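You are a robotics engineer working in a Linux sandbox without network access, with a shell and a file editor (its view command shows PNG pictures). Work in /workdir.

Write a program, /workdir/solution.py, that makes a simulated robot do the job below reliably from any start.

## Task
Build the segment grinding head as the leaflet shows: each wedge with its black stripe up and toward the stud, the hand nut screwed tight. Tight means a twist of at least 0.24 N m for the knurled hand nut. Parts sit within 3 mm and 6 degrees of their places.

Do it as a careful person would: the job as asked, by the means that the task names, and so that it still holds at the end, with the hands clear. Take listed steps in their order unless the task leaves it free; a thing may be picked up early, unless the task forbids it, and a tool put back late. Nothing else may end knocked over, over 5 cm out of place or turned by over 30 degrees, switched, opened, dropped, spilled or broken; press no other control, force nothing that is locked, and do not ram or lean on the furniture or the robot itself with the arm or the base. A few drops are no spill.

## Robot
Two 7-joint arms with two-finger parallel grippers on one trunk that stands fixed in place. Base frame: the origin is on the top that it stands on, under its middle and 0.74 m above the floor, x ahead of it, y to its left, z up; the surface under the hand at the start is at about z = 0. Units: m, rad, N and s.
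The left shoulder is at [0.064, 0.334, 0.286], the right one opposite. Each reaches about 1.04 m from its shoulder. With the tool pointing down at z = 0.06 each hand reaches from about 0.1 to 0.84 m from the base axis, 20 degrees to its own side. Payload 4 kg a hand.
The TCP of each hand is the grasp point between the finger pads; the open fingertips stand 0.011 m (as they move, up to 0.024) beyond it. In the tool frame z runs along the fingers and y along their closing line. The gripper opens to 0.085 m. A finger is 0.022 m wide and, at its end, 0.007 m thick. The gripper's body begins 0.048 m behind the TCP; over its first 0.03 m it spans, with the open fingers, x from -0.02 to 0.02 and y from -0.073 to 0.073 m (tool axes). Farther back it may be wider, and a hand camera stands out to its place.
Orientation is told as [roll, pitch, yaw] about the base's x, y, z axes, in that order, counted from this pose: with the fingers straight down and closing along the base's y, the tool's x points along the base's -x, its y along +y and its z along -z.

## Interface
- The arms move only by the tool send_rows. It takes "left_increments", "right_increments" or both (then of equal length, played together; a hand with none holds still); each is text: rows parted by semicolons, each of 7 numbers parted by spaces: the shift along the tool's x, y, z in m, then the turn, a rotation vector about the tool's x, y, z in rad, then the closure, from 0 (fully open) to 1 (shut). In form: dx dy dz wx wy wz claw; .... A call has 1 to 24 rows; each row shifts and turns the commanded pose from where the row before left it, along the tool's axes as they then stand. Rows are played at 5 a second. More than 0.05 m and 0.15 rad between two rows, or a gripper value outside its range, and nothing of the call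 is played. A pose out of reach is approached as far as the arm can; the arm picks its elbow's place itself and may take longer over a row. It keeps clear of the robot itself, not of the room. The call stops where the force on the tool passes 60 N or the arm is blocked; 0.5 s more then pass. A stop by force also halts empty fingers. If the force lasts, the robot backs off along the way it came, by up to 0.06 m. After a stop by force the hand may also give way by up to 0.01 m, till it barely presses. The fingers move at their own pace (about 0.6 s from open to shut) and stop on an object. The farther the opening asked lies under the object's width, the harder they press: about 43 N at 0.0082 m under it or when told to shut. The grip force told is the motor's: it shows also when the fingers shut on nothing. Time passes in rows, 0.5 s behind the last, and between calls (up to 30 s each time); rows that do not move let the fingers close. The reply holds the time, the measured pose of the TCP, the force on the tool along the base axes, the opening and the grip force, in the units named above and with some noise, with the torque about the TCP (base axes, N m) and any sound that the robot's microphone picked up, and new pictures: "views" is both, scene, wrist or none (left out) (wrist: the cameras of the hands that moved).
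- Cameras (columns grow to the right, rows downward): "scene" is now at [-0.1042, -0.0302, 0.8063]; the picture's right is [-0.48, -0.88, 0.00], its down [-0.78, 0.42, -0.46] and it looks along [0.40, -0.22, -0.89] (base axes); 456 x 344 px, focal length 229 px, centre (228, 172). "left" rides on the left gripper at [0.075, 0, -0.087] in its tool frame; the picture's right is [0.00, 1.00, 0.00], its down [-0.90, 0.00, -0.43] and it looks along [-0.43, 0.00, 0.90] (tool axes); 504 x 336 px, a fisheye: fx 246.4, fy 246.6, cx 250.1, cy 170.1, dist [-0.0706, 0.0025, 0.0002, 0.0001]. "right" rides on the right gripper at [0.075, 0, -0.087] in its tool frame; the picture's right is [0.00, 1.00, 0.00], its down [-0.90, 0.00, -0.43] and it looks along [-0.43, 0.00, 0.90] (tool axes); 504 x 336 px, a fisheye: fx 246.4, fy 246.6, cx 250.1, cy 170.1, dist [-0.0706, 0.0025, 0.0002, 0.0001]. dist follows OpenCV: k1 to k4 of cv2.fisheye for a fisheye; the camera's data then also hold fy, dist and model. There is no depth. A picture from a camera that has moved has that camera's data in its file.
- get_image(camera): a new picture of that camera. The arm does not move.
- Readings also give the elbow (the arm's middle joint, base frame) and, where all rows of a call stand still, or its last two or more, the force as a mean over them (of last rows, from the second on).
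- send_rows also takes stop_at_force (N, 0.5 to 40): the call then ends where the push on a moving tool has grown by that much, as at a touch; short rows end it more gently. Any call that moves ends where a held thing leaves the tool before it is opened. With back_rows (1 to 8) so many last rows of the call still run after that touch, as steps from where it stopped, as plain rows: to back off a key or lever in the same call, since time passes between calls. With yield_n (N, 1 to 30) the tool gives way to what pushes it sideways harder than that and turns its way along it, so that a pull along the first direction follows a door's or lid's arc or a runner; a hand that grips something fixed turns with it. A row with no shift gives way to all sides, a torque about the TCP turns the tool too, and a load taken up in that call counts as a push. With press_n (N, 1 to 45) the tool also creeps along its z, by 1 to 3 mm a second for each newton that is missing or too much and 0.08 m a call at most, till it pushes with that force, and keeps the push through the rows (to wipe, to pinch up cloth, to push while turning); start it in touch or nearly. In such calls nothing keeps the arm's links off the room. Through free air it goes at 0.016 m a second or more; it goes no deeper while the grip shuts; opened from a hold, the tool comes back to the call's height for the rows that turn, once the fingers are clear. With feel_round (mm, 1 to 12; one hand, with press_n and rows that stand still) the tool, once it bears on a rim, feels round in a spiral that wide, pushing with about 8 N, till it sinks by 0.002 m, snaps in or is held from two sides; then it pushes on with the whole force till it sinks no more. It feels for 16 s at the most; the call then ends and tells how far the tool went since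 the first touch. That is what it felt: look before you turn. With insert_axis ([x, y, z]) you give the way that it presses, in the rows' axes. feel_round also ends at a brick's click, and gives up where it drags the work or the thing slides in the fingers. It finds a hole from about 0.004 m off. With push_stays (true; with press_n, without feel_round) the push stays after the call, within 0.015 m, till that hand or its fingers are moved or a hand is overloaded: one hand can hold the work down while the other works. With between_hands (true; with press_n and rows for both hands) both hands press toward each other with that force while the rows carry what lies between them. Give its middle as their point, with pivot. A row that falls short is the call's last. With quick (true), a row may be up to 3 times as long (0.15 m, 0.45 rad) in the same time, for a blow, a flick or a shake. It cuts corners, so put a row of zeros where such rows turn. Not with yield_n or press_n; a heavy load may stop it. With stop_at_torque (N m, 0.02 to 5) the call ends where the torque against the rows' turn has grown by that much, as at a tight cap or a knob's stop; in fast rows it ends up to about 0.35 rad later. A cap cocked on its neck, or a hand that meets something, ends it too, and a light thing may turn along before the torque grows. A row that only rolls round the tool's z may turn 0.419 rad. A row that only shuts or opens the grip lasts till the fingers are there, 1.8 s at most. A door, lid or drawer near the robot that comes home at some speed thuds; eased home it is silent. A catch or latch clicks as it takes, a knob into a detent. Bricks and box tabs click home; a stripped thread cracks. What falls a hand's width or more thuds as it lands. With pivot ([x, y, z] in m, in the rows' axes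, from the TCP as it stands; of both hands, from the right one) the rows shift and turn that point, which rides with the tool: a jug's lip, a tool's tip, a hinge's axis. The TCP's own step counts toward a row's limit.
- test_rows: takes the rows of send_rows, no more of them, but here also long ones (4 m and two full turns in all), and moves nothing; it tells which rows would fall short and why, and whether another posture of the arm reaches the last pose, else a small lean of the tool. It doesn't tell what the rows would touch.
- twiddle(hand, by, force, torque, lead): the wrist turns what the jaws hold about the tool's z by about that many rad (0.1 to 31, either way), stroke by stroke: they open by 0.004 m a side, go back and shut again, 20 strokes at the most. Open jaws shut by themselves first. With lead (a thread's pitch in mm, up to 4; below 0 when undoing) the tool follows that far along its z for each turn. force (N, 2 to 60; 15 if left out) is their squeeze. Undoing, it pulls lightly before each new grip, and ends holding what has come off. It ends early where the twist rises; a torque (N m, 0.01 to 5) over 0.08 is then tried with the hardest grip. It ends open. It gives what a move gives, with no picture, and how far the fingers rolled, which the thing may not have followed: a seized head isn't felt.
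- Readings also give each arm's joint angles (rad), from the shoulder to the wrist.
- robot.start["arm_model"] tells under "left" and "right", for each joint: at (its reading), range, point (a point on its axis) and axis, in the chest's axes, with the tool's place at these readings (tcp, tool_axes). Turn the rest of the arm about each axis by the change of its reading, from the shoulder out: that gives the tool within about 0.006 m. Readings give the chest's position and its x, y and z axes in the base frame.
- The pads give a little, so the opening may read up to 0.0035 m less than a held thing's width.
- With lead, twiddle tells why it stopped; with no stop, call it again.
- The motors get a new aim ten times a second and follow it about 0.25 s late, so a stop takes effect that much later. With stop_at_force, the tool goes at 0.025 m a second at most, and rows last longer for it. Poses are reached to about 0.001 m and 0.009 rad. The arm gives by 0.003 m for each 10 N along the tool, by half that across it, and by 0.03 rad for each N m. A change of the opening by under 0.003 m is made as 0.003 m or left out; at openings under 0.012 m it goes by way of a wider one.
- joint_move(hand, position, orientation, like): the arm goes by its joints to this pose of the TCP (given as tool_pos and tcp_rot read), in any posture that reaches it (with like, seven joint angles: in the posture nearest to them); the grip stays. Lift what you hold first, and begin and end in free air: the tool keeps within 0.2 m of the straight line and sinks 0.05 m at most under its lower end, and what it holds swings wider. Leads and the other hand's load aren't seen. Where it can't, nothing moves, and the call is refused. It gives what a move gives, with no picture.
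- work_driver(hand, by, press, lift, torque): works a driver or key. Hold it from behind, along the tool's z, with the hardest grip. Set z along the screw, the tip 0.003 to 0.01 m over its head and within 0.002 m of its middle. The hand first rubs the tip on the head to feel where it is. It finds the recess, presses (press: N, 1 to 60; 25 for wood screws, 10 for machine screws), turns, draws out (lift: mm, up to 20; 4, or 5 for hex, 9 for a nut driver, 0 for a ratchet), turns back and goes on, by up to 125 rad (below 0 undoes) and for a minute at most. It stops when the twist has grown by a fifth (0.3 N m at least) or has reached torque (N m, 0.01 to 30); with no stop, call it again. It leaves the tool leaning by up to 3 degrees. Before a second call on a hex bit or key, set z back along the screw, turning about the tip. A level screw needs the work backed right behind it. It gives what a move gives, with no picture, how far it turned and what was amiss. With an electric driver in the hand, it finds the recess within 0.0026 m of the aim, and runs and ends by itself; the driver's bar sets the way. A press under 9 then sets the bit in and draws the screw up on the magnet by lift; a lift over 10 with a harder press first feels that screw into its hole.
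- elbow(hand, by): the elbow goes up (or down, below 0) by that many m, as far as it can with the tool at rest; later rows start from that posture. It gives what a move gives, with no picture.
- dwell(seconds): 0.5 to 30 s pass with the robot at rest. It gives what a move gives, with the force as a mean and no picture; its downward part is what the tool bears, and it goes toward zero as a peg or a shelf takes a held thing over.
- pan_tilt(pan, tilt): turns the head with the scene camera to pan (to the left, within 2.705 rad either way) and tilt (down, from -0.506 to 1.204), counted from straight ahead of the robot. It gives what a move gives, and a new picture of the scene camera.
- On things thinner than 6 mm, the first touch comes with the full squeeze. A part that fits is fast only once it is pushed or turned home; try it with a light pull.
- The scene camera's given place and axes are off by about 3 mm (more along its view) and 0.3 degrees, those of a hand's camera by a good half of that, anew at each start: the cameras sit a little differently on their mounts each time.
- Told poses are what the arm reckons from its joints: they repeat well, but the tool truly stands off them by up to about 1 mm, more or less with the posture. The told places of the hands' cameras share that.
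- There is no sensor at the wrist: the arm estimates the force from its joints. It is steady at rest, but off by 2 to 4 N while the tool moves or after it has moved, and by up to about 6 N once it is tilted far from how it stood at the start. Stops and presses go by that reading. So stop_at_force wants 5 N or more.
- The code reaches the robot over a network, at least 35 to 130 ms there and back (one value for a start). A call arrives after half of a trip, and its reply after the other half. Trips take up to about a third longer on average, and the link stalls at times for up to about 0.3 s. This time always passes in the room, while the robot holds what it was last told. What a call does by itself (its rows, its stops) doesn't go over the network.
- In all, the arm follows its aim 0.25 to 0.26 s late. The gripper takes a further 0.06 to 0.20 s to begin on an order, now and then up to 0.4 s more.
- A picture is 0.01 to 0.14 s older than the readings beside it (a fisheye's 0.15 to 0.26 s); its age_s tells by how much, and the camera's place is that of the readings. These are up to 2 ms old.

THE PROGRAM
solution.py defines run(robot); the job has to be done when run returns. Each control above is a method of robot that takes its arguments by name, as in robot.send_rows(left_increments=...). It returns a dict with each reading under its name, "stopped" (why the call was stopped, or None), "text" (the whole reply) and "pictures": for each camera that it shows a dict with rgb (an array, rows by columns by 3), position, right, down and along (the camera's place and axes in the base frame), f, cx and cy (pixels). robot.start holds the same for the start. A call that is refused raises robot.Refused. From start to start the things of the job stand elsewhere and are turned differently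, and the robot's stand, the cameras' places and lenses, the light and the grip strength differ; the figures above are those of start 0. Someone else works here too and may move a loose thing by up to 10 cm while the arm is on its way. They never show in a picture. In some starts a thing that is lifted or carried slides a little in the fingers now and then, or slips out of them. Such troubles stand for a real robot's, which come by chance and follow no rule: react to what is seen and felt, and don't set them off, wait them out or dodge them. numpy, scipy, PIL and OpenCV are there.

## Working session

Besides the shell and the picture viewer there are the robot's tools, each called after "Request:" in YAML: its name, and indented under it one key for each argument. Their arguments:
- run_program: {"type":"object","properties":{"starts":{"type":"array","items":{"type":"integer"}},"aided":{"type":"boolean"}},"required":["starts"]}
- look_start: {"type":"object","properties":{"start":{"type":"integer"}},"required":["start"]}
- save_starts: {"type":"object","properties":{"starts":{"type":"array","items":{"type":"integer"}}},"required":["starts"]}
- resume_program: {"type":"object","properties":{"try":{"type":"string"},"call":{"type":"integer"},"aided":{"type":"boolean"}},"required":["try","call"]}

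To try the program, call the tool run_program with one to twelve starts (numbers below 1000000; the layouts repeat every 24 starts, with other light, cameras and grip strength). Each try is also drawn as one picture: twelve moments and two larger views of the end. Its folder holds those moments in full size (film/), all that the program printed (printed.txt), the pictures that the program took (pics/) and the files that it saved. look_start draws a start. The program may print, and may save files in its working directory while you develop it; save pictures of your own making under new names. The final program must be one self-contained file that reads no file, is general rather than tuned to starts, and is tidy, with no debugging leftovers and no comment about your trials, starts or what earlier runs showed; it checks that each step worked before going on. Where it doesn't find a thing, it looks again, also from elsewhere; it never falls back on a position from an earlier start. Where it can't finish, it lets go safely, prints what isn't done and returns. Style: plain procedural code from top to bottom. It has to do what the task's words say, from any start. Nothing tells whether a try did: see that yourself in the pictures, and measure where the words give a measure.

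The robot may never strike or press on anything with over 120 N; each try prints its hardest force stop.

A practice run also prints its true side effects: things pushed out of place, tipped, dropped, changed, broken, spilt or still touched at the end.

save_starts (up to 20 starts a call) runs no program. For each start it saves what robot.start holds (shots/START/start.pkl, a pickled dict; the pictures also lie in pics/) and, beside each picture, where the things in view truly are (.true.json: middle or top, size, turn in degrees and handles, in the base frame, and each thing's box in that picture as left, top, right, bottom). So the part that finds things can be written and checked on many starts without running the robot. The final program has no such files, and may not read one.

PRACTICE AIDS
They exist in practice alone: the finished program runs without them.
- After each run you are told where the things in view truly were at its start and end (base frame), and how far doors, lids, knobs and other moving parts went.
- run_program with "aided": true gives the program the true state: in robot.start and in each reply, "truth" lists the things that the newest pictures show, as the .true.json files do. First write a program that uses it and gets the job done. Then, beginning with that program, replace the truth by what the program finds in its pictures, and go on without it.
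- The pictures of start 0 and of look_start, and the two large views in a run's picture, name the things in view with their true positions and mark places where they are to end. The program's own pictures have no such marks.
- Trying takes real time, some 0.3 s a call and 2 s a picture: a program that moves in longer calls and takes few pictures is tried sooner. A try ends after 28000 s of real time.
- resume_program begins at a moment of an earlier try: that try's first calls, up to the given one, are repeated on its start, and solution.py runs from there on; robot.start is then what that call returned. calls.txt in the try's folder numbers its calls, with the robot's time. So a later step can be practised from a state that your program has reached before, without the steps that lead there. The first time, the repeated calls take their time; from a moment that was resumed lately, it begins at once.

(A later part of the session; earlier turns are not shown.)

```bash
cd /workdir; cat src/a_base.py src/b_move.py
```

```text
"""Builds the segment grinding head: pins, sleeve, wedges, clamp disc, segments, hand nut.

Poses are 4 x 4 matrices in the base frame. The bench frame has its origin under the head's
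stud, x toward the leaflet and y to the left. Lengths are in metres, angles in radians.
"""
import cv2
import numpy as np
from scipy import ndimage
from scipy.spatial import ConvexHull, cKDTree
from scipy.spatial.transform import Rotation

HANDS = ("left", "right")
OPEN = 0.085
DOWN = np.diag([-1.0, 1.0, -1.0])
UP = np.array([0.0, 0.0, 1.0])
LENS = np.array([0.075, 0.0, -0.087])

HEAD_TOP, HEAD_RADIUS = 0.056, 0.093
SLOT_OUTER, SLOT_MIDDLE, SLOT_INNER = 0.0813, 0.0627, 0.0479
SEGMENT_SLOT, WEDGE_SLOT = 0.0255, 0.0156
HOLE_PITCH, HOLE_RADIUS = 0.032, 0.0052
STUD_TOP, STUD_RADIUS, THREAD_PITCH, THREAD_LENGTH = 0.108, 0.006, 0.00175, 0.0106
WEDGE_HALF, WEDGE_SLOPE = 0.0079, np.radians(7)
PLATE, BOSS = 0.009, 0.019
POCKET_FLOOR, WEDGE_PITCH, WEDGE_TOP, PIN_TOP = 0.0355, 0.054, 0.070, 0.085

LINK = {}     # the robot and its newest readings
ARMS = {}     # per hand: kinematics, commanded pose, asked opening, held part
CAMERAS = {}  # per camera: white balance, mount correction, rays
WORLD = {}    # bench frame, racks, parts, kept pictures


# ---------------------------------------------------------------- geometry

def turn(axis, angle):
    """Rotation matrices about a coordinate axis (0, 1 or 2)."""
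    angle = np.asarray(angle, float)
    i, j = (axis + 1) % 3, (axis + 2) % 3
    R = np.zeros(angle.shape + (3, 3))
    R[..., axis, axis] = 1
    R[..., i, i] = R[..., j, j] = np.cos(angle)
    R[..., j, i] = np.sin(angle)
    R[..., i, j] = -np.sin(angle)
    return R


def spin(vector):
    """Rotation matrices of rotation vectors."""
    vector = np.asarray(vector, float)
    return Rotation.from_rotvec(vector.reshape(-1, 3)).as_matrix().reshape(vector.shape + (3,))


def pose(p=(0, 0, 0), R=np.eye(3)):
    p, R = np.asarray(p, float), np.asarray(R, float)
    T = np.zeros(np.broadcast_shapes(p.shape[:-1], R.shape[:-2]) + (4, 4))
    T[..., :3, :3], T[..., :3, 3], T[..., 3, 3] = R, p, 1
    return T


def inverse(T):
    R = np.swapaxes(T[..., :3, :3], -1, -2)
    return pose(-(R @ T[..., :3, 3:])[..., 0], R)


def carry(T, points):
    return np.asarray(points) @ np.swapaxes(T[..., :3, :3], -1, -2) + T[..., None, :3, 3]


def shifted(T, by):
    return pose(T[..., :3, 3] + by, T[..., :3, :3])


def difference(A, B):
    """Distance and angle between two poses."""
    cosine = ((A[..., :3, :3] * B[..., :3, :3]).sum((-1, -2)) - 1) / 2
    return norm(A[..., :3, 3] - B[..., :3, 3]), np.arccos(np.clip(cosine, -1, 1))


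def norm(v):
    return np.sqrt((np.asarray(v) ** 2).sum(-1))


def wrap(angle):
    return (angle + np.pi) % (2 * np.pi) - np.pi


def lean_of(axis):
    """Rotation vector of the shortest turn from straight up to an axis."""
    side = np.cross(UP, axis) + [1e-12, 0, 0]
    return side / (norm(side) + 1e-30) * np.arctan2(norm(side), axis[2])


def grid(*axes):
    return np.stack(np.meshgrid(*axes, indexing="ij"), -1).reshape(-1, len(axes)).astype(float)


def box(T, size):
    return T, np.array(size) / 2, 0.0


def cylinder(T, radius, height):
    return T, np.array([0, 0, height / 2]), radius


def rod(a, b, radius):
    """A cylinder round the line from a to b that also covers both ends."""
    length = norm(b - a)
    return cylinder(pose((a + b) / 2, spin(lean_of((b - a) / length))), radius, length + 1.7 * radius)


def distance(solid, points):
    """Signed distance of points from a box or a cylinder."""
    T, half, radius = solid
    d = np.abs((points - T[:3, 3]) @ T[:3, :3]) - half
    flat = np.hypot(np.maximum(d[..., 0], 0), np.maximum(d[..., 1], 0)) - radius
    flat += np.minimum(np.maximum(d[..., 0], d[..., 1]), 0)
    return np.hypot(np.maximum(flat, 0), np.maximum(d[..., 2], 0)) + np.minimum(np.maximum(flat, d[..., 2]), 0)


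def ray_range(solid, origin, rays):
    """How far each ray runs to a solid; inf where it misses."""
    T, half, radius = solid
    o, d = (origin - T[:3, 3]) @ T[:3, :3], rays @ T[:3, :3] + 1e-9
    a, b = (-half - o) / d, (half - o) / d
    near, far = np.minimum(a, b), np.maximum(a, b)
    if radius:
        square = d[..., 0] ** 2 + d[..., 1] ** 2
        middle = -(d[..., :2] @ o[:2]) / square
        root = middle ** 2 - (o[:2] @ o[:2] - radius ** 2) / square
        chord = np.sign(root) * np.sqrt(np.abs(root))
        near[..., :2], far[..., :2] = (middle - chord)[..., None], (middle + chord)[..., None]
    near, far = near.max(-1), far.min(-1)
    return np.where((near < far) & (near > 0), near, np.inf)


def clearance(centres, radii, solids):
    """Least gap between each set of balls and the solids, counted up to 0.05."""
    gap = np.full(centres.shape[:-1], 0.05)
    radii = np.broadcast_to(radii, gap.shape)
    for solid in solids:
        T, half, radius = solid
        extent = np.abs(T[:3, :3]) @ (half + [radius, radius, 0]) + 0.05 + radii.max(initial=0)
        near = np.abs(centres[..., 2] - T[2, 3]) < extent[2]
        near &= np.abs(centres[..., 1] - T[1, 3]) < extent[1]
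        near &= np.abs(centres[..., 0] - T[0, 3]) < extent[0]
        gap[near] = np.minimum(gap[near], distance(solid, centres[near]) - radii[near])
    return gap.min(-1)


# ---------------------------------------------------------------- the robot's body

def read_arm(hand, start):
    """Takes the arm's joints back to zero, where its axes are z, y, z, y, z, y, z."""
    model = start["arm_model"][hand]
    points, axes = np.array(model["point"] + [model["tcp"]]), np.array(model["axis"])
    for i, angle in enumerate(model["at"]):
        R = spin(-axes[i] / norm(axes[i]) * angle)
        points[i + 1:] = (points[i + 1:] - points[i]) @ R.T + points[i]
        axes[i + 1:] = axes[i + 1:] @ R.T
    points += start["chest position"]
    ARMS[hand] = {"points": points, "signs": np.sign(axes.sum(1)), "limits": np.array(model["range"]),
                  "shoulder": np.array([*points[0, :2], points[1, 2]]),
                  "aim": tool(hand), "opening": OPEN, "part": None}


def tool(hand):
    R = Rotation.from_euler("xyz", LINK["now"][hand + "_tcp_rot"]).as_matrix() @ DOWN
    return pose(LINK["now"][hand + "_tool_pos"], R)


def joints(hand):
    return np.array(LINK["now"][hand + "_joint angles"])


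def width(hand):
    return LINK["now"][hand + "_gripper_width"]


def other(hand):
    return HANDS[hand == "left"]


def forward(hand, q):
    """The joints' places and the tool's pose."""
    arm = ARMS[hand]
    q = q * arm["signs"]
    R, places = np.eye(3), [np.broadcast_to(arm["points"][0], q.shape[:-1] + (3,))]
    for i, link in enumerate(np.diff(arm["points"], axis=0)):
        R = R @ turn(1 if i % 2 else 2, q[..., i])
        places.append(places[-1] + R @ link)
    return np.stack(places, -2), pose(places[-1], R * [-1, -1, 1])


def zyz(R, flip):
    """Angles about z, y and z that make R; of the two sets, flip (1 or -1) picks one."""
    return (np.arctan2(flip * R[..., 1, 2], flip * R[..., 0, 2]), flip * np.arccos(np.clip(R[..., 2, 2], -1, 1)),
            np.arctan2(flip * R[..., 2, 1], -flip * R[..., 2, 0]))


def toward(direction):
    return turn(2, np.arctan2(direction[..., 1], direction[..., 0])) @ turn(1, np.arccos(direction[..., 2]))


def backward(hand, T, swivel):
    """Joint angles for tool poses, with the elbow swung out by swivel."""
    arm = ARMS[hand]
    upper, lower, last = np.diff(arm["points"][1::2, 2])
    wrist = T[..., :3, 3] - last * T[..., :3, 2] - arm["shoulder"]
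    for _ in range(2):
        reach = norm(wrist)
        bend = np.arccos(np.clip((reach ** 2 - upper ** 2 - lower ** 2) / (2 * upper * lower), -1, 1))
        lift = np.arctan2(lower * np.sin(bend), upper + lower * np.cos(bend))
        A = toward(wrist / reach[..., None]) @ turn(2, swivel) @ turn(1, -lift)
        B = np.swapaxes(A @ turn(1, bend), -1, -2) @ (T[..., :3, :3] * [-1, -1, 1])
        angles = *zyz(A, np.where(A[..., 2, 0] < 0, 1, -1)), bend, *zyz(B, np.where(B[..., 0, 2] > 0, 1, -1))
        q = np.stack(np.broadcast_arrays(*angles), -1) * arm["signs"]
        wrist = wrist + T[..., :3, 3] - forward(hand, q)[1][..., :3, 3]
    return q


def swivel_of(hand, q):
    places = forward(hand, q)[0] - ARMS[hand]["shoulder"]
    elbow = places[3] @ toward(places[5] / norm(places[5]))
    return np.arctan2(-elbow[1], -elbow[0])


def within_limits(hand, q, margin=0.08):
    low, high = ARMS[hand]["limits"].T
    inside = ((q > low + margin * np.array([1, 1, 1, 4, 1, 1, 1])) & (q < high - margin * np.array([1, 1, 1, 0.5, 1, 1, 2])))
    return inside.all(-1)


def tip_length(opening):
    """How far the fingertips stand beyond the TCP; they swing on an arc."""
    return np.sqrt(0.0571 ** 2 - (opening / 2 - 0.005) ** 2) - 0.0326


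def hand_balls(opening):
    """The gripper, its camera and the wrist as balls (x, y, z, radius) in the tool frame."""
    side, tip, shut = opening / 2, tip_length(opening), OPEN - opening
    knuckle = np.array([0.063 - 0.1 * shut, -0.086 + 0.33 * shut])
    heel = np.array([side + 0.024, tip - 0.055])
    finger = [grid([-0.0075, 0, 0.0075], [side + 0.0037], tip - np.arange(0.004, 0.04, 0.0077), [0.004]),
              grid([-0.011, 0.011], [side, side + 0.0075], [tip], [0]),
              grid([-0.008, 0.008], [side + 0.009], [tip - 0.045], [0.009]),
              grid([-0.009, 0.009], [side / 2 + 0.011], [tip / 2 - 0.063], [0.012])]
    finger += [grid([-0.008, 0.008], *(heel + t * (knuckle - heel))[:, None], [0.011]) for t in (0, 0.5, 1)]
    finger += [[[0, 0.016, -0.067, 0.02], [0, 0.028, -0.09, 0.022], [-0.042, 0.008, -0.093, 0.017],
                [-0.042, 0.008, -0.11, 0.017], [0.083, 0.009, -0.098, 0.021], [0.06, 0.022, -0.152, 0.027]]]
    finger = np.vstack(finger)
    body = grid([0], [0], [-0.13, -0.165, -0.2, -0.24, -0.28], [0.047])
    return np.vstack([finger, finger * [1, -1, 1, 1], [[0.055, 0, -0.112, 0.014]], body])


def arm_solids(hand):
    """The arm as it stands, from the shoulder to the fingertips."""
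    places, T = forward(hand, joints(hand))
    return [rod(places[1], places[3], 0.06), rod(places[3], places[5], 0.055), rod(places[5], places[7], 0.045),
            box(T @ pose([0.022, 0, -0.075]), [0.16, 0.15, 0.2])]


def trunk_solids():
    """The parts of the robot that never move: the arms' pedestals and the camera post."""
    solids = [cylinder(pose([0, 0, 0.03]), 0.05, 0.06), box(pose([-0.04, 0, 0.065]), [0.18, 0.066, 0.035]),
              box(pose([-0.065, 0, 0.45], turn(1, -0.15)), [0.06, 0.04, 0.78])]
    for hand in HANDS:
        shoulder = ARMS[hand]["shoulder"]
        solids += [cylinder(pose(shoulder * [1, 1, 0.5]), 0.05, shoulder[2]), cylinder(pose(shoulder), 0.066, 0.11)]
    return solids


def arm_gap(hand, q, solids):
    """Least gap of the arm's links from the solids, and of its hand from its upper arm."""
    places, T = forward(hand, q)
    share = np.linspace(0, 1, 5)[:, None]
    shoulder, elbow, wrist = (places[..., i:i + 1, :] for i in (1, 3, 5))
    links = np.concatenate([(shoulder + share * (elbow - shoulder))[..., 2:, :],
                            (elbow + share * (wrist - elbow))[..., 1:, :]], -2)
    gap = clearance(links, np.array([0.05, 0.055, 0.07, 0.06, 0.05, 0.05, 0.06]), solids)
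    balls = hand_balls(OPEN)
    balls = balls[balls[:, 3] > 0.02]
    centres, upper = carry(T, balls[:, :3]) - shoulder, elbow - shoulder
    along = np.clip((centres * upper).sum(-1) / (upper ** 2).sum(-1), 0, 1)
    return np.minimum(gap, (norm(centres - along[..., None] * upper) - balls[:, 3] - 0.055).min(-1))


# ---------------------------------------------------------------- what stands in the room

EASEL, LEAFLET_WIDTH = pose(R=turn(1, 0.57)), 0.42


def backdrop_solids():
    """The wall, the leaflets and the neighbouring job's things."""
    bench = WORLD["bench"]
    return [box(bench @ pose([0.89, 0, 0.5]), [1, 4, 3]),
            box(bench @ pose([0.05, 0.985, 0.025]), [0.4, 1.0, 0.05]),
            box(bench @ pose([0.05, 1.04, 0.06]), [0.4, 0.92, 0.12]),
            box(bench @ pose([0.16, 0.85, 0]) @ EASEL @ pose([0.1, 0, 0.155]), [0.2, 0.56, 0.31]),
            box(bench @ pose(WORLD["leaflet"]) @ EASEL @ pose([0.1, 0, 0.155]), [0.2, LEAFLET_WIDTH + 0.016, 0.31])]


def head_solids():
    bench = WORLD["bench"]
    return [box(bench @ pose([0, 0, 0.005]), [0.17, 0.17, 0.012]),
            cylinder(bench @ pose([0, 0, HEAD_TOP / 2]), HEAD_RADIUS, HEAD_TOP),
            cylinder(bench @ pose([0, 0, STUD_TOP / 2]), STUD_RADIUS, STUD_TOP)]


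def bench_solids():
    return backdrop_solids() + head_solids()


def forget(part, point):
    """Marks a part as missing; it was last known near the point."""
    part.update(pose=None, place=None, last=point * [1, 1, 0])


def solids_for(parts):
    return [solid for part in parts if part["pose"] is not None for solid in solids_of(part["kind"], part["pose"])]


def part_solids(leave_out=()):
    return solids_for(part for part in WORLD["parts"] if not any(part is p for p in leave_out))


def obstacles(hand, leave_out=()):
    """What a hand has to keep off. If the other one is still at work, it is counted as parked, with its upper arm upright."""
    table, shoulder = box(pose([0, 0, WORLD["floor"] - 0.5]), [4, 4, 1]), ARMS[other(hand)]["shoulder"]
    parked = [rod(shoulder, shoulder + 0.42 * UP, 0.08)] if LINK["busy"] == other(hand) else arm_solids(other(hand))
    return [table] + trunk_solids() + bench_solids() + part_solids(leave_out) + parked


def load_balls(hand):
    """The hand and what it holds, as balls in the tool frame."""
    arm = ARMS[hand]
    balls = hand_balls(OPEN if arm["part"] is None else width(hand))
    if arm["part"] is None:
        return np.vstack([balls, hand_balls(arm["opening"])])
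    corners = carry(arm["grip"], KINDS[arm["part"]["kind"]]["skin"])
    return np.vstack([balls, np.c_[corners, np.full(len(corners), 0.003)]])


def hand_gap(T, balls, solids):
    return clearance(carry(T, balls[:, :3]), balls[:, 3], solids)


# ---------------------------------------------------------------- moving

def note(reply, hand):
    """Keeps a reply's readings. Tells whether the hand got where it was sent."""
    LINK["now"] = reply
    off, turned = difference(ARMS[hand]["aim"], tool(hand))
    arrived = reply["stopped"] is None and off < 0.003 and turned < 0.02
    if reply["stopped"] is not None or "as far as the arm can" in reply["text"]:
        ARMS[hand]["aim"] = tool(hand)
    if ARMS[hand]["part"] is not None and width(hand) < 0.004:
        forget(ARMS[hand]["part"], tool(hand)[:3, 3])
        ARMS[hand]["part"] = None
    return arrived


def rows_for(hand, poses):
    steps = inverse(np.concatenate([ARMS[hand]["aim"][None], poses[:-1]])) @ poses
    rows = np.c_[steps[:, :3, 3], Rotation.from_matrix(steps[:, :3, :3]).as_rotvec(),
                 np.full(len(poses), np.clip(1 - ARMS[hand]["opening"] / OPEN, 0, 1))]
    return {hand + "_increments": "; ".join(" ".join(f"{v:.6f}" for v in row) for row in rows)}


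def line(A, B, step=0.04):
    """Poses on the straight way from A to B, without A."""
    off, turned = difference(A, B)
    count = int(max(off / step, turned / 0.13)) + 1
    share = np.arange(1, count + 1)[:, None] / count
    vector = Rotation.from_matrix(A[:3, :3].T @ B[:3, :3]).as_rotvec()
    return pose(A[:3, 3] + share * (B[:3, 3] - A[:3, 3]), A[:3, :3] @ spin(share * vector))


def in_reach(hand, poses):
    """Asks the robot whether it can follow these poses from where it stands."""
    some = poses[np.unique(np.linspace(0, len(poses) - 1, 24).round().astype(int))]
    try:
        return LINK["robot"].test_rows(**rows_for(hand, some))["text"].startswith("every row is in reach")
    except LINK["robot"].Refused:
        return False


def follow(hand, poses, **options):
    for first in range(0, len(poses), 24):
        rows = rows_for(hand, poses[first:first + 24])
        ARMS[hand]["aim"] = poses[first:first + 24][-1]
        reply = LINK["robot"].send_rows(**rows, **options)
        arrived = note(reply, hand)
        if "left the tool" in (reply["stopped"] or ""):
            note(LINK["robot"].dwell(seconds=1.5), hand)
        if reply["stopped"] is not None or "as far as the arm can" in reply["text"]:
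            return False
    return arrived


def move(hand, T, step=0.04, **options):
    return follow(hand, line(ARMS[hand]["aim"], T, step), **options)


def steer(hand, T, **options):
    """Moves to T, making up for how far the tool now stands off its aim."""
    lag = inverse(tool(hand)) @ ARMS[hand]["aim"]
    off, turned = difference(lag, np.eye(4))
    return move(hand, T @ lag if off < 0.003 and turned < 0.02 else T, **options)


def rest(hand, rows=1, **options):
    follow(hand, np.array([ARMS[hand]["aim"]] * rows), **options)


def set_opening(hand, opening):
    ARMS[hand]["opening"] = opening
    rest(hand)


def swing_joints(hand, T, q):
    angles = Rotation.from_matrix(T[:3, :3] @ DOWN).as_euler("xyz")
    try:
        reply = LINK["robot"].joint_move(hand=hand, position=T[:3, 3].tolist(), orientation=angles.tolist(), like=q.tolist())
    except LINK["robot"].Refused:
        return False
    ARMS[hand]["aim"] = T
    return note(reply, hand)


def polar(hand, T):
    """A tool pose seen from the arm's pedestal: bearing, radius, height, lean (2) and roll."""
    x, y = T[:2, 3] - ARMS[hand]["shoulder"][:2]
    R = turn(2, -np.arctan2(y, x)) @ T[:3, :3] @ DOWN
    lean = lean_of(R[:, 2])
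    rolled = spin(-lean) @ R
    return np.array([np.arctan2(y, x), np.hypot(x, y), T[2, 3], *lean[:2], np.arctan2(rolled[1, 0], rolled[0, 0])])


def from_polar(hand, values):
    bearing, radius, height, lean_x, lean_y, roll = np.moveaxis(values, -1, 0)
    foot = ARMS[hand]["shoulder"]
    p = np.stack([foot[0] + radius * np.cos(bearing), foot[1] + radius * np.sin(bearing), height], -1)
    return pose(p, turn(2, bearing) @ spin(np.stack([lean_x, lean_y, 0 * roll], -1)) @ turn(2, roll) @ DOWN)


def winding(hand, q):
    """How far the wrist is wound up, counted like the roll of polar."""
    q = q * ARMS[hand]["signs"]
    return -(q[..., 4] + q[..., 6])


def path_is_free(gaps):
    """A way may begin and end near things, but has to keep well off them in between."""
    share = np.linspace(0, 1, gaps.shape[-1])
    ends = np.minimum(gaps[..., :1] + 0.1 * share, gaps[..., -1:] + 0.1 * (1 - share)) - 0.002
    return (gaps >= np.minimum(ends, 0.025)).all(-1)


def arcs(hand, T, q):
    """Free ways to a pose that curve round the arm's pedestal, the shortest first."""
    now = joints(hand)
    a, b = polar(hand, ARMS[hand]["aim"]), polar(hand, T)
    wound = winding(hand, q) - winding(hand, now)
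    b[5] = a[5] + wound + wrap(b[5] - a[5] - wound)
    share = np.linspace(0, 1, 41)[:, None]
    swivel = swivel_of(hand, now) + share[:, 0] * (swivel_of(hand, q) - swivel_of(hand, now))
    balls, solids = load_balls(hand), obstacles(hand)
    bulges = grid([0, 0.07, -0.07, 0.15, -0.15], [0, 0.04, 0.09, 0.16, 0.25])
    for out, up in bulges[np.argsort(norm(bulges * [1.5, 1]))]:
        values = a + share * (b - a) + np.sin(np.pi * share) ** 0.7 * [0, out, up, 0, 0, 0]
        poses = from_polar(hand, values)
        angles = backward(hand, poses, swivel)
        bend = angles[3:-3, 3]
        if bend.max() > 2.52 or bend.min() < 0.2 or values[:, 1].min() < 0.05:
            continue
        if path_is_free(hand_gap(poses, balls, solids)) and path_is_free(arm_gap(hand, angles, solids)):
            off, turned = difference(poses[:-1], poses[1:])
            rows = np.r_[0, np.cumsum(np.maximum(off / 0.045, turned / 0.135) + 1e-6)]
            at = np.linspace(0, rows[-1], int(rows[-1]) + 2)[1:]
            yield from_polar(hand, np.stack([np.interp(at, rows, column) for column in values.T], -1))


def joint_path(hand, goal):
    """Postures that lead to a goal by free, straight moves of the joints. Trees of moves grow from both ends till they meet."""
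    ends, balls, solids = np.array([joints(hand), goal]), load_balls(hand), obstacles(hand)
    weights, random = np.array([1, 1, 0.7, 0.7, 0.4, 0.5, 0.2]), np.random.default_rng(0)

    def gaps(q):
        return np.minimum(hand_gap(forward(hand, q)[1], balls, solids), arm_gap(hand, q, solids))

    def farthest(a, b):
        q = np.linspace(a, b, int(norm((b - a) * weights) / 0.07) + 2)
        free = gaps(q) >= np.minimum((at_ends + 0.05 * norm((q[:, None] - ends) * weights)).min(1), 0.025)
        return b if free.all() else q[max(free.argmin() - 2, 0)]

    def grow(tree, target):
        branch = min(tree, key=lambda branch: norm((branch[-1] - target) * weights))
        tree.append(branch + [farthest(branch[-1], target)])
        return tree[-1][-1]

    at_ends, trees = gaps(ends) - 0.002, [[[end]] for end in ends]
    for k in range(200):
        target = ends[0] + random.uniform() * (goal - ends[0]) + random.normal(size=7) * min(0.15 + k / 60, 1) * 0.7
        tip = grow(trees[k % 2], np.clip(target, *(ARMS[hand]["limits"] * 0.92).T))
        if grow(trees[1 - k % 2], tip) is tip:
            left, path = trees[0][-1] + trees[1][-1][::-1], [ends[0]]
            while left:
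                last = next(i for i in range(len(left) - 1, -1, -1) if i == 0 or farthest(path[-1], left[i]) is left[i])
                path, left = path + [left[last]], left[last + 1:]
            return np.concatenate([np.linspace(a, b, int(np.abs(b - a)[:6].max() / 1.1) + 2)[1:] for a, b in zip(path, path[1:])])
    return None


def travel(hand, T, q):
    """Takes the hand through free air to the pose T, in about the posture q."""
    load = ARMS[hand]["part"]
    for tried, poses in enumerate(arcs(hand, T, q)):
        if in_reach(hand, poses):
            follow(hand, poses)
            break
        if tried == 2:
            break
    if ARMS[hand]["part"] is not load:
        return False
    now = joints(hand)
    off, turned = difference(tool(hand), T)
    if off < 0.004 and turned < 0.03:
        if abs(swivel_of(hand, now) - swivel_of(hand, q)) < 0.35 and np.abs(now - q)[4:].max() < 0.9:
            return True
    path = joint_path(hand, q)
    if path is None or not all(swing_joints(hand, forward(hand, via)[1], via) for via in path[:-1]):
        return False
    return swing_joints(hand, T, q)


SWIVELS = np.array([0, 0.3, -0.3, 0.6, -0.6, 0.95, -0.95])


def posture_for(hand, T, solids):
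    """For tool poses in runs (runs x steps): the posture at each run's first pose, and its cost."""
    q = backward(hand, T[:, None], SWIVELS[:, None])
    fine = within_limits(hand, q).all(-1) & (np.abs(q[..., 5]).min(-1) > 0.15)
    fine &= np.abs(q[..., 4:] - q[..., :1, 4:]).max((-1, -2)) < 1.2
    if fine.any():
        fine[fine] = arm_gap(hand, q[fine], solids).min(-1) > 0.008
    strain = np.clip(0.45 - np.abs(q[..., 5]), 0, 1) * 3 + np.clip(q[..., 3] - 2.4, 0, 1) * 6 + np.clip(0.7 - q[..., 3], 0, 1) * 2
    wrist = T[:, 0, :3, 3] - 0.25 * T[:, 0, :3, 2] - ARMS[hand]["shoulder"]
    behind_post = (wrist[:, 0] < 0) & (wrist[:, 1] * ARMS[hand]["shoulder"][1] < 0)
    cost = np.where(fine, np.abs(SWIVELS) + strain.max(-1) + 3 * behind_post[:, None], np.inf)
    best = cost.argmin(1)
    return q[np.arange(len(T)), best, 0], cost.min(1)


def effort(hand, T, q):
    """About how many seconds it takes to get to these poses and postures."""
    off = norm(T[..., :3, 3] - tool(hand)[:3, 3])
    return 4 * off + 1.4 * np.abs(q - joints(hand))[..., 4:].max(-1)


def go_to_best(hand, poses, costs, gap=0.02, limit=np.inf):
    """Goes to the cheapest of these poses that is free and in reach."""
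    balls, solids = load_balls(hand), obstacles(hand)
    order = np.argsort(costs)
    order = order[costs[order] < limit]
    for first in range(0, len(order), 250):
        some = order[first:first + 250]
        some = some[hand_gap(poses[some], balls, solids) > gap]
        if len(some):
            q, strain = posture_for(hand, poses[some, None], solids)
            total = costs[some] + strain + 0.1 * effort(hand, poses[some], q)
            for i in np.argsort(total)[:3]:
                if np.isfinite(total[i]) and travel(hand, poses[some[i]], q[i]):
                    return True
    return False


def park(hand):
    """Takes an arm up and swings it outward from the head, as far as the room allows."""
    bearings = np.linspace(polar(hand, WORLD["bench"])[0], 1.7 * np.sign(ARMS[hand]["shoulder"][1]), 10)
    poses = from_polar(hand, grid(bearings, [0.3, 0.24], [0.45], [0], [0], np.arange(-3, 3.2, 0.5))).reshape(10, -1, 4, 4)
    free = np.logical_and.accumulate(hand_gap(poses, hand_balls(OPEN), backdrop_solids()).max(1) > 0.04)
    return any(go_to_best(hand, some, -3 * norm(some[:, :2, 3] - ARMS[hand]["shoulder"][:2]), gap=0.04) for some in poses[free][::-1])


def take_turn(hand):
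    if LINK["busy"] != hand:
        park(other(hand))
        LINK["busy"] = hand
```

```bash
cd /workdir; cat src/f_plan.py; sed -n 1,280p src/g_job.py
```

```text
# ---------------------------------------------------------------- planning a grasp

def pinches_of(kind):
    """The ways to pinch a part: closing line, width, points that the pads may cover (midway between them), cost."""
    X, Y = np.eye(3)[:2]
    if kind in ROUND:
        wide, low, high = {"pin": (0.01, -0.022, 0.022), "sleeve": (0.028, -0.0065, 0.0065),
                           "disc": (2 * BOSS, PLATE - 0.013, 0.013), "nut": (0.036, -0.004, 0.01)}[kind]
        pinches = [(axis, wide, grid([0], [0], np.linspace(low, high, 45)), 0) for axis in turn(2, np.arange(12) * np.pi / 12)[:, 0]]
        if kind in ("sleeve", "nut"):
            pinches.append((UP, KINDS[kind]["size"][2], np.vstack([ring(radius, 0) for radius in (0.007, 0.009, 0.011)]), 1))
        return pinches
    x, y, z = (np.linspace(-half, half, int(half / 0.0008)) for half in KINDS[kind]["size"] / 2)
    if kind == "segment":
        return [(X, 0.018, grid([0], y, z), 0.6), (Y, 0.05, grid(x, [0], z), 0)]
    side = grid(x, [0], z)
    side = side[side[:, 0] > (0.02 - side[:, 2]) * np.tan(WEDGE_SLOPE) - WEDGE_HALF]
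    slant = turn(1, -WEDGE_SLOPE / 2)
    return [(Y, 0.03, side, 0), (UP, 0.04, grid(x[x > -0.003], y, [0]), 1),
            (slant[:, 0], 0.0135, grid([0.0012], y, z) @ slant.T, 3)]


def grasps_of(kind):
    """Tool poses in the part's frame, with the width between the pads and a cost that tells how weak the hold is."""
    grasps = []
    for axis, wide, patch, cost in pinches_of(kind):
        first = np.cross(axis, UP) if abs(axis[2]) < 0.9 else np.array([1.0, 0, 0])
        for along in spin(axis * np.arange(24)[:, None] * np.pi / 12) @ (first / norm(first)):
            across, depth = np.cross(axis, along), patch @ along
            for bite in (0.0035, 0.0065, 0.009, 0.011, 0.0145, 0.018, 0.025):
                reached = patch[depth < depth.min() + bite]
                spare = np.ptp(reached @ across) / 2 - 0.012
                for aside in (0, spare, -spare)[:3 if spare > 0.006 else 1]:
                    middle = reached.mean(0) @ across + aside
                    covered = reached[np.abs(reached @ across - middle) < 0.011]
                    weak = 0.005 / bite + 0.002 / (norm(covered.std(0)) + 1e-4) + 10 * abs(middle) + 30 * abs(aside)
                    if weak < 2.2 and bite < np.ptp(depth) + 0.012:
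                        p = (patch[0] @ axis) * axis + middle * across + (depth.min() + bite - tip_length(wide)) * along
                        grasps += [(pose(p, np.stack([s * across, s * axis, along], 1)), wide, cost + weak) for s in (1, -1)]
    return [np.array(column) for column in zip(*grasps)]


def jaw_balls(wide):
    """The hand round a part of this width: a little open, and shut."""
    ajar = hand_balls(wide + SLACK) + [0, 0, tip_length(wide) - tip_length(wide + SLACK), 0]
    return ajar, hand_balls(wide)


def nearby(solids, point, reach):
    return [solid for solid in solids if distance(solid, point) < reach]


def appraise(hand, tools, widths, way, solids, own=(), least=0.0014):
    """The cost of coming to each tool pose from a way off (inf if it can't be done), and the posture to start in."""
    costs, postures = np.full(len(tools), np.inf), np.zeros((len(tools), 7))
    steps = shifted(tools[:, None], way[..., None, :] * np.array([1, 0.5, 0, 0.12, 0.27, 0.75])[:, None])
    gaps = np.zeros(len(tools))
    for wide in np.unique(widths):
        some, (ajar, shut) = widths == wide, jaw_balls(wide)
        gaps[some] = np.minimum(hand_gap(tools[some], shut, solids), hand_gap(tools[some], ajar, [*solids, *own]))
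        some &= gaps > least
        bulky = ajar + [0, 0, 0, 0.002] * (ajar[:, 3:] > 0.005)
        gaps[some] = np.minimum(gaps[some], hand_gap(steps[some], bulky, [*solids, *own]).min(-1))
    free = gaps > least
    if free.any():
        postures[free], strain = posture_for(hand, steps[free, :3], solids)
        tilt = np.arccos(np.clip(-tools[free, 2, 2], -1, 1))
        costs[free] = strain + 1.5 * tilt + 100 * np.clip(0.004 - gaps[free], 0, 1)
    return costs, postures


def approach_way(tools):
    """The way back from a grasp: upward, but square to the closing line."""
    way = UP - tools[..., :3, 1] * tools[..., 2:3, 1]
    return 0.07 * way / norm(way)[..., None]


def pick_options(hand, part, leave_out=()):
    """The grasps by which a hand can take a part: (grasp, width, cost, posture), the best first."""
    grasps, widths, costs = GRASPS[part["kind"]]
    tools = part["pose"] @ grasps
    some = np.flatnonzero((tools[:, 2, 2] < -0.3) & (np.abs(tools[:, 2, 1]) < 0.5))
    solids = nearby(obstacles(hand, [part, *leave_out]), part["pose"][:3, 3], 0.6)
    strain, postures = appraise(hand, tools[some], widths[some], approach_way(tools[some]), solids, solids_of(part["kind"], part["pose"]))
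    total = costs[some] + strain + 4 * np.abs(tools[some, 2, 1]) + 0.05 * effort(hand, tools[some], postures)
    order = np.argsort(total)[:np.isfinite(total).sum()]
    return grasps[some[order]], widths[some[order]], total[order], postures[order]


def lift_for(kind, seats):
    """The way up from a seat till the part is above everything on the bench."""
    return np.maximum(0.125 - lowest(kind, seats), 0.03)[..., None] * UP


def best_pairing(hand, part, grasps, widths, costs, seats, seat_costs):
    """Of all pairs of a grasp and a seat the cheapest that can be done: cost, grasp's index, seat, posture above it."""
    upright = -(seats[None, :, 2, :3] * grasps[:, None, :3, 2]).sum(-1)
    bounds = costs[:, None] + seat_costs + 1.5 * np.arccos(np.clip(upright, -1, 1))
    bounds[(upright < 0.3) | (np.abs((seats[None, :, 2, :3] * grasps[:, None, :3, 1]).sum(-1)) > 0.3)] = np.inf
    order = np.argsort(bounds, None)[:np.isfinite(bounds).sum()]
    solids, best = obstacles(hand, [part]), (np.inf, None, None, None)
    least = -0.001 if ARMS[hand]["part"] is part else 0.0014
    for first in range(0, min(len(order), 18000), 300):
        i, j = np.unravel_index(order[first:first + 300], bounds.shape)
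        if bounds[i[0], j[0]] > best[0] - 0.3:
            break
        tools = seats[j] @ grasps[i]
        strain, postures = appraise(hand, tools, widths[i], lift_for(part["kind"], seats[j]), solids, least=least)
        total = costs[i] + seat_costs[j] + strain + 0.05 * effort(hand, tools, postures)
        k = total.argmin()
        if total[k] < best[0]:
            best = (total[k], i[k], seats[j[k]], postures[k])
    return best


def pairing(hand, part, grasps, widths, costs, seats, seat_costs):
    """Like best_pairing; if the fingers are in the way, the part may stay a little short of its seat."""
    for short in (0, 0.003, 0.006, 0.009)[:4 if ARMS[hand]["part"] is part or part["kind"] in ("sleeve", "nut") else 1]:
        cost, i, seat, posture = best_pairing(hand, part, grasps, widths, costs, shifted(seats, short * UP), seat_costs)
        if seat is not None:
            return cost + 500 * short, i, shifted(seat, -short * UP), posture
    return np.inf, None, None, None


SLACK = 0.009
GRASPS = {kind: grasps_of(kind) for kind in ("pin", "sleeve", "wedge", "disc", "segment", "nut")}


# ---------------------------------------------------------------- where parts can go

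ORDER = ("pin", "sleeve", "wedge", "disc", "segment", "nut")
ENTRIES = {"pin": HEAD_TOP, "sleeve": STUD_TOP, "wedge": HEAD_TOP, "disc": STUD_TOP, "segment": HEAD_TOP, "nut": STUD_TOP}
TWIST = 0.42


def places_of(kind):
    """Where the parts of a kind belong, in the bench frame."""
    if kind == "pin":
        return pose([[0, y, PIN_TOP - 0.0225] for y in (-HOLE_PITCH, HOLE_PITCH)])
    if kind == "wedge":
        return pose(R=POCKETS) @ pose([WEDGE_PITCH, 0, WEDGE_TOP - 0.02])
    if kind == "segment":
        return pose(R=POCKETS) @ pose([(SLOT_OUTER + SLOT_MIDDLE) / 2, 0, POCKET_FLOOR + 0.0425])
    height = {"sleeve": HEAD_TOP + 0.0065, "disc": WEDGE_TOP + 0.013, "nut": WEDGE_TOP + 0.036}[kind]
    return pose([[0, 0, height]], POCKETS[0])


def symmetries_of(kind):
    """The turns that leave a part as it was."""
    steps = {"wedge": 1, "segment": 2, "disc": 2}.get(kind, 24)
    flips = turn(0, np.array([0, np.pi] if kind in ("pin", "sleeve", "segment") else [0]))
    return pose(R=(turn(2, np.arange(steps) * 2 * np.pi / steps)[:, None] @ flips).reshape(-1, 3, 3))


def pedestal_range(points):
    """How far points lie from the pedestal of each working hand."""
    return np.array([norm(points[..., :2] - ARMS[hand]["shoulder"][:2]) for hand in WORLD["hands"]])


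def head_seats(kind):
    """The poses that a part may have in a free place of the head, and their costs. Cramped places come first."""
    taken = [part["place"] for part in parts_of(kind)]
    seats = np.concatenate([T @ symmetries_of(kind) for k, T in enumerate(WORLD["bench"] @ places_of(kind)) if k not in taken])
    room = np.minimum(pedestal_range(seats[:, :3, 3]).min(0), 0.3)
    return seats, 12 * (room - room.min())


def table_seats(part):
    """Poses in which a part can be set down in a free spot, and their costs. Upright is best."""
    kind = part["kind"]
    points = carry(WORLD["bench"], grid(np.arange(-0.24, 0.13, 0.02), np.arange(-0.42, 0.43, 0.02), [0.01]))
    room = np.min([distance(solid, points) for solid in trunk_solids() + bench_solids() + part_solids([part])], 0)
    room -= KINDS[kind]["size"].max() / 2
    cramped = 40 * np.clip(0.07 - room, 0, 1) + 8 * np.clip(np.abs(pedestal_range(points) - 0.42) - 0.08, 0, 1).min(0)
    cramped = np.where(room > 0.02, cramped + norm(points - WORLD["bench"][:3, 3]), np.inf)
    spots = []
    while len(spots) < 7 and np.isfinite(cramped.min()):
        spots.append((points[cramped.argmin()], cramped.min()))
        cramped[norm(points - spots[-1][0]) < 0.1] = np.inf
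    rests = KINDS[kind]["rests"][:1 if kind == "disc" else None, None]
    R = turn(2, np.arange(8) * np.pi / 4)[:, None, None] @ rests @ symmetries_of(kind)[:, :3, :3]
    askew = np.broadcast_to(6 * (1 - rests[..., 2, 2] + np.abs(rests[..., 2, 1])), R.shape[:3]).ravel()
    distinct = np.unique(R.reshape(-1, 9).round(3) + 0.0, axis=0, return_index=True)[1]
    R = R.reshape(-1, 3, 3)[distinct]
    upon = pose(-lowest(kind, pose(R=R))[:, None] * UP, R)
    return (np.concatenate([shifted(upon, point * [1, 1, 0]) for point, _ in spots]),
            np.concatenate([askew[distinct] + cost for _, cost in spots]))


def coaxial(grasps):
    """Which grasps hold the nut so that a roll of the tool screws it on."""
    return (grasps[..., 2, 2] < -np.cos(0.06)) & (norm(carry(inverse(grasps), np.zeros((1, 3)))[..., 0, :2]) < 0.002)


def plan_for(part, to_head, hands=None):
    """The cheapest way to take a part to the head, or to a free spot on the table."""
    seats, seat_costs = head_seats(part["kind"]) if to_head else table_seats(part)
    best = {"cost": np.inf}
    for hand in hands_for(part["pose"][:3, 3], hands):
        options = pick_options(hand, part)
        if to_head and part["kind"] in ("nut", "wedge"):
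            fit = coaxial(options[0]) if part["kind"] == "nut" else options[1] > 0.02
            options = [column[fit] for column in options]
        grasps, widths, costs, postures = options
        for tried in [T for by, T in part["tried"] if by == hand]:
            costs = costs + 0.5 + 2 * (difference(part["pose"] @ grasps, tried)[1] < 0.7)
        cost, i, _, _ = pairing(hand, part, grasps, widths, costs, seats, seat_costs)
        cost += 0.7 * (hand != LINK["busy"]) + 5 * (not to_head)
        if cost < best["cost"]:
            best = {"cost": cost, "hand": hand, "part": part, "to_head": to_head,
                    "grasp": grasps[i], "wide": widths[i], "posture": postures[i]}
        if best["cost"] < 3:
            break
    return best


def pushers(part, way, on_top):
    """Tool poses for pushing a part that way with the shut fingers: low behind it, or just over its top."""
    kind, middle = part["kind"], part["pose"][:3, 3]
    leans = np.vstack([[0, 0, 0]] + [lean * turn(2, np.arange(8) * np.pi / 4)[:, 0] for lean in (0.25, 0.45, 0.7)])
    R = (spin(leans)[:, None] @ turn(2, np.arctan2(way[1], way[0]) + np.arange(8) * np.pi / 4) @ DOWN).reshape(-1, 3, 3)
    corners, tips = carry(part["pose"], KINDS[kind]["corners"]), grid([-0.011, 0.011], [-0.0075, 0.0075], [tip_length(0)])
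    if on_top:
        tip = middle * [1, 1, 0] + (corners[:, 2].max() + 0.004) * UP
    else:
        tip = middle * [1, 1, 0] - way * (0.02 - ((corners - middle) @ way).min()) + (corners[:, 2].min() + 0.003) * UP
    tips = tips @ R.swapaxes(1, 2)
    weights = np.exp(-(tips[..., 2:] - tips[..., 2:].min(1, keepdims=True)) / 0.002) if on_top else np.ones((len(R), 4, 1))
    return pose(tip - (weights * tips).sum(1) / weights.sum(1) * [1, 1, 0] - tips[..., 2:].min(1) * UP, R)


def plan_push(part):
    """The cheapest way to push a part that no grasp can reach to where one can. A flat one may also be dragged by its top."""
    kind, T, best = part["kind"], part["pose"], {"cost": np.inf}
    share, skin = np.linspace(0, 1, 6)[:, None], KINDS[kind]["skin"]
    things = trunk_solids() + bench_solids() + part_solids([part])
    touch = min(clearance(carry(T, skin), 0.0, things), 0) - 0.001
    flat = np.ptp(carry(T, skin)[:, 2]) < 0.027 and kind != "pin"
    before = {hand: len(pick_options(hand, part)[2]) for hand in WORLD["hands"]}
    for far, on_top, angle in grid([0.03, 0.055, 0.085, 0.12], range(1 + flat), np.arange(24) * np.pi / 12):
        way = turn(2, angle)[:, 0]
        least = 30 * far + (3 if on_top else 0 if kind in ROUND else 6 * np.arccos(np.abs(way @ T[:3, :3]).max()))
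        if least + 2 > best["cost"] or clearance(carry(shifted(T, share * far * way), skin), 0.0, things).min() < touch:
            continue
        tools, push = pushers(part, way, on_top), (far + 0.008 * (not on_top)) * way
        for hand in WORLD["hands"]:
            solids = nearby(obstacles(hand, [part]), T[:3, 3], 0.7)
            costs, postures = appraise(hand, tools, np.zeros(len(tools)), approach_way(tools), solids, solids_of(kind, T))
            costs += appraise(hand, shifted(tools, push), np.zeros(len(tools)), approach_way(tools), solids)[0] + least
            costs[hand_gap(shifted(tools[:, None], share * push), hand_balls(SLACK), solids).min(1) < 0.001] = np.inf
            if costs.min() < best["cost"]:
                afterwards = pick_options(hand, {**part, "pose": shifted(T, far * way)}, [part])[2]
                i, cost = costs.argmin(), costs.min() + 40 / (len(afterwards) + 1)
                if len(afterwards) > 3 + 1.5 * before[hand] and cost < best["cost"]:
                    best = {"cost": cost, "hand": hand, "part": part, "push": push, "on_top": on_top,
                            "grasp": inverse(T) @ tools[i], "wide": 0.0, "posture": postures[i]}
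    return best


def choose(kind):
    """What to move next: a part to the head, else to a better spot, else by a push, else a part that is in the way.

    Parts that lie on the head go first, then those by a pedestal, which a fuller head would shut in.
    """
    def remote(part):
        return norm(part["pose"][:2, 3] - WORLD["bench"][:2, 3])

    parts = sorted(loose(kind), key=remote)
    astray = [part for part in parts if remote(part) < HEAD_RADIUS]
    cramped = [part for part in parts if pedestal_range(part["pose"][:3, 3]).min() < 0.14]
    for some, hands in ((astray, None), (cramped, None), (parts, None), (parts, HANDS)):
        best = {"cost": np.inf}
        for to_head, enough in ((True, 3.2), (False, 9))[hands is not None:]:
            for part in some:
                if best["cost"] > enough:
                    best = min(best, plan_for(part, to_head, hands), key=lambda plan: plan["cost"])
        if np.isfinite(best["cost"]):
            return best
    for part in parts:
        plan = plan_push(part)
        if np.isfinite(plan["cost"]):
            return plan
    others = [part for name in ORDER if name != kind for part in loose(name)]
    gaps = [min([difference(part["pose"], stuck["pose"])[0] for stuck in parts], default=1) for part in others]
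    for k in np.argsort(gaps)[:(np.array(gaps) < 0.17).sum()]:
        if not others[k]["sure"]:
            examine(others[k])
        plan = {"cost": np.inf} if others[k]["pose"] is None else plan_for(others[k], False)
        if np.isfinite(plan["cost"]):
            return plan
    return None


# ---------------------------------------------------------------- handling a part

def raise_part(hand):
    """Lifts the held part above everything; on the head, where it could be caught, only with a light pull."""
    arm = ARMS[hand]
    T = tool(hand) @ arm["grip"]
    guard = {"stop_at_force": 25} if norm(bench_point(T[:3, 3])) < HEAD_RADIUS else {}
    move(hand, shifted(arm["aim"], lift_for(arm["part"]["kind"], T)), **guard)


def close_in(hand, part, grasp, wide, posture):
    """Takes the fingers to a part, after a last look at it. Tells whether they got there."""
    T = part["pose"] @ grasp
    way = approach_way(T)
    ARMS[hand]["opening"] = wide + SLACK
    part["tried"].append((hand, T))
    if not travel(hand, shifted(T, way), posture):
        return False
    view = snap(hand)
    review(view)
    if part["pose"] is None or not confirm(part, view):
        part.update(sure=False, tried=[])
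        return False
    T = part["pose"] @ grasp
    move(hand, shifted(T, 0.8 * way))
    move(hand, T, stop_at_force=8)
    if 0.0008 < difference(tool(hand), T)[0] < 0.003 and LINK["now"]["stopped"] is None:
        steer(hand, T, stop_at_force=8)
    if difference(tool(hand), T)[0] < 0.0035:
        return True
    withdraw(hand)
    part["sure"] = False
    return False


def withdraw(hand):
    """Draws the empty hand back from among the things."""
    aim = ARMS[hand]["aim"]
    move(hand, shifted(aim, approach_way(aim) * max(1, (0.14 - aim[2, 3]) / 0.07)))


def shove(hand, part, push, on_top):
    """Pushes a part along with the shut fingers, gently."""
    if on_top:
        sink(hand, 0.015)
        move(hand, shifted(ARMS[hand]["aim"], -0.002 * UP))
    start = tool(hand)[:3, 3]
    move(hand, shifted(ARMS[hand]["aim"], push), stop_at_force=20 if on_top else 12)
    gone = norm(tool(hand)[:2, 3] - start[:2]) - 0.008 * (not on_top)
    part.update(pose=shifted(part["pose"], push * max(gone, 0) / norm(push)), sure=False)
    move(hand, shifted(ARMS[hand]["aim"], 0.005 * (UP if on_top else -push / norm(push))))
    withdraw(hand)


def take(hand, part, grasp, wide):
    """Shuts the fingers on a part and lifts it, if they hold it."""
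    set_opening(hand, 0)
    if abs(width(hand) - wide) < 0.0035:
        off = inverse(tool(hand)) @ part["pose"] @ grasp
        grip = pose(off[:3, 3] * [1, 0, 1], turn(1, np.arctan2(off[0, 2], off[2, 2]))) @ inverse(grasp)
        ARMS[hand].update(part=part, grip=grip, wide=wide)
        part.update(pose=None, tried=[])
        raise_part(hand)
    else:
        set_opening(hand, wide + SLACK)
        withdraw(hand)
        part["sure"] = False


def edge_merit(view, kind, edges, poses):
    """For each pose, how well a part's edges lie on changes of colour, with none of its colour outside them (0 to 1)."""
    pixels = project(view, carry(poses, edges[:, :3]))
    along = project(view, carry(poses, edges[:, :3] + 1e-4 * edges[:, 3:6])) - pixels
    normals = along[..., ::-1] * [1, -1] / (norm(along)[..., None] + 1e-12)
    normals *= np.sign((normals * (pixels - project(view, poses[:, None, :3, 3]))).sum(-1))[..., None]
    before, left, right, after = (sample(view["rgb"], pixels + k * normals) for k in (-2.4, -0.8, 0.8, 2.4))
    change = norm(right - left)
    merit = np.clip(change / (np.maximum(norm(left - before), norm(after - right)) + 2) - 0.6, 0, 1) * change / (change + 12)
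    if kind in COLOURFUL:
        sight = carry(inverse(poses), camera_pose(view)[None, :3, 3]) - edges[:, :3]
        outline = (edges[:, 6:9] * sight).sum(-1) * (edges[:, 9:] * sight).sum(-1) < 0
        merit -= outline * sample(view["colours"][KINDS[kind]["colour"]], pixels + 2.4 * normals)
    clear = sample(view["clear"], pixels)
    return (clear * merit).sum(-1) / (clear.sum(-1) + 0.1 * len(edges))


def check_grip(hand, view):
    """Finds anew how the held part sits in the fingers. Tells whether it has slid.

    A part slides mostly along its weight and turns about the pads. Edges along the closing line show that best.
    """
    arm, held = ARMS[hand], view["tool"]
    kind, T = arm["part"]["kind"], held @ arm["grip"]
    if kind != "disc":
        view = {**view, "clear": np.ones_like(view["clear"])}
    pad = held @ pose([0, 0, tip_length(arm["wide"]) - 0.006], turn(1, np.arctan2(-held[2, 0], -held[2, 2])))
    hanging = inverse(pad) @ T
    edges = shown_edges(view, KINDS[kind]["edges"], T, own_solids(kind, T))
    edges = edges[np.abs(edges[:, 3:6] @ arm["grip"][1, :3]) > 0.6]
    edges = edges[::len(edges) // 40 + 1]

    def merit_of(slides):
        poses = pad @ pose(slides[:, :3], turn(1, slides[:, 3])) @ hanging
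        coloured = colour_share(view, kind, poses)[1] if kind in COLOURFUL else 1
        odd = norm((slides - [0, 0, 0.001, 0]) / [0.003, 1, 0.006, 0.06])
        return edge_merit(view, kind, edges, poses) * coloured - 0.03 * odd * (1 + odd / 2), poses

    fine = grid(*[[-1, -0.5, 0, 0.5, 1]] * 3)[:, [0, 0, 1, 2]] * [0.0005, 0, 0.0005, 0.008]
    slides = grid([-0.001, 0, 0.001], [0], np.arange(-0.005, 0.0121, 0.0007), np.arange(-12, 13) * 0.012)
    merit = merit_of(slides)[0]
    slides = np.vstack([grid([-0.001, 0, 0.001], [0], [0], [0]), slides[np.argsort(-merit)[:12]]])
    merit, poses = merit_of(np.concatenate([slide + fine for slide in slides]))
    off, turned = difference(poses[merit.argmax()], T)
```

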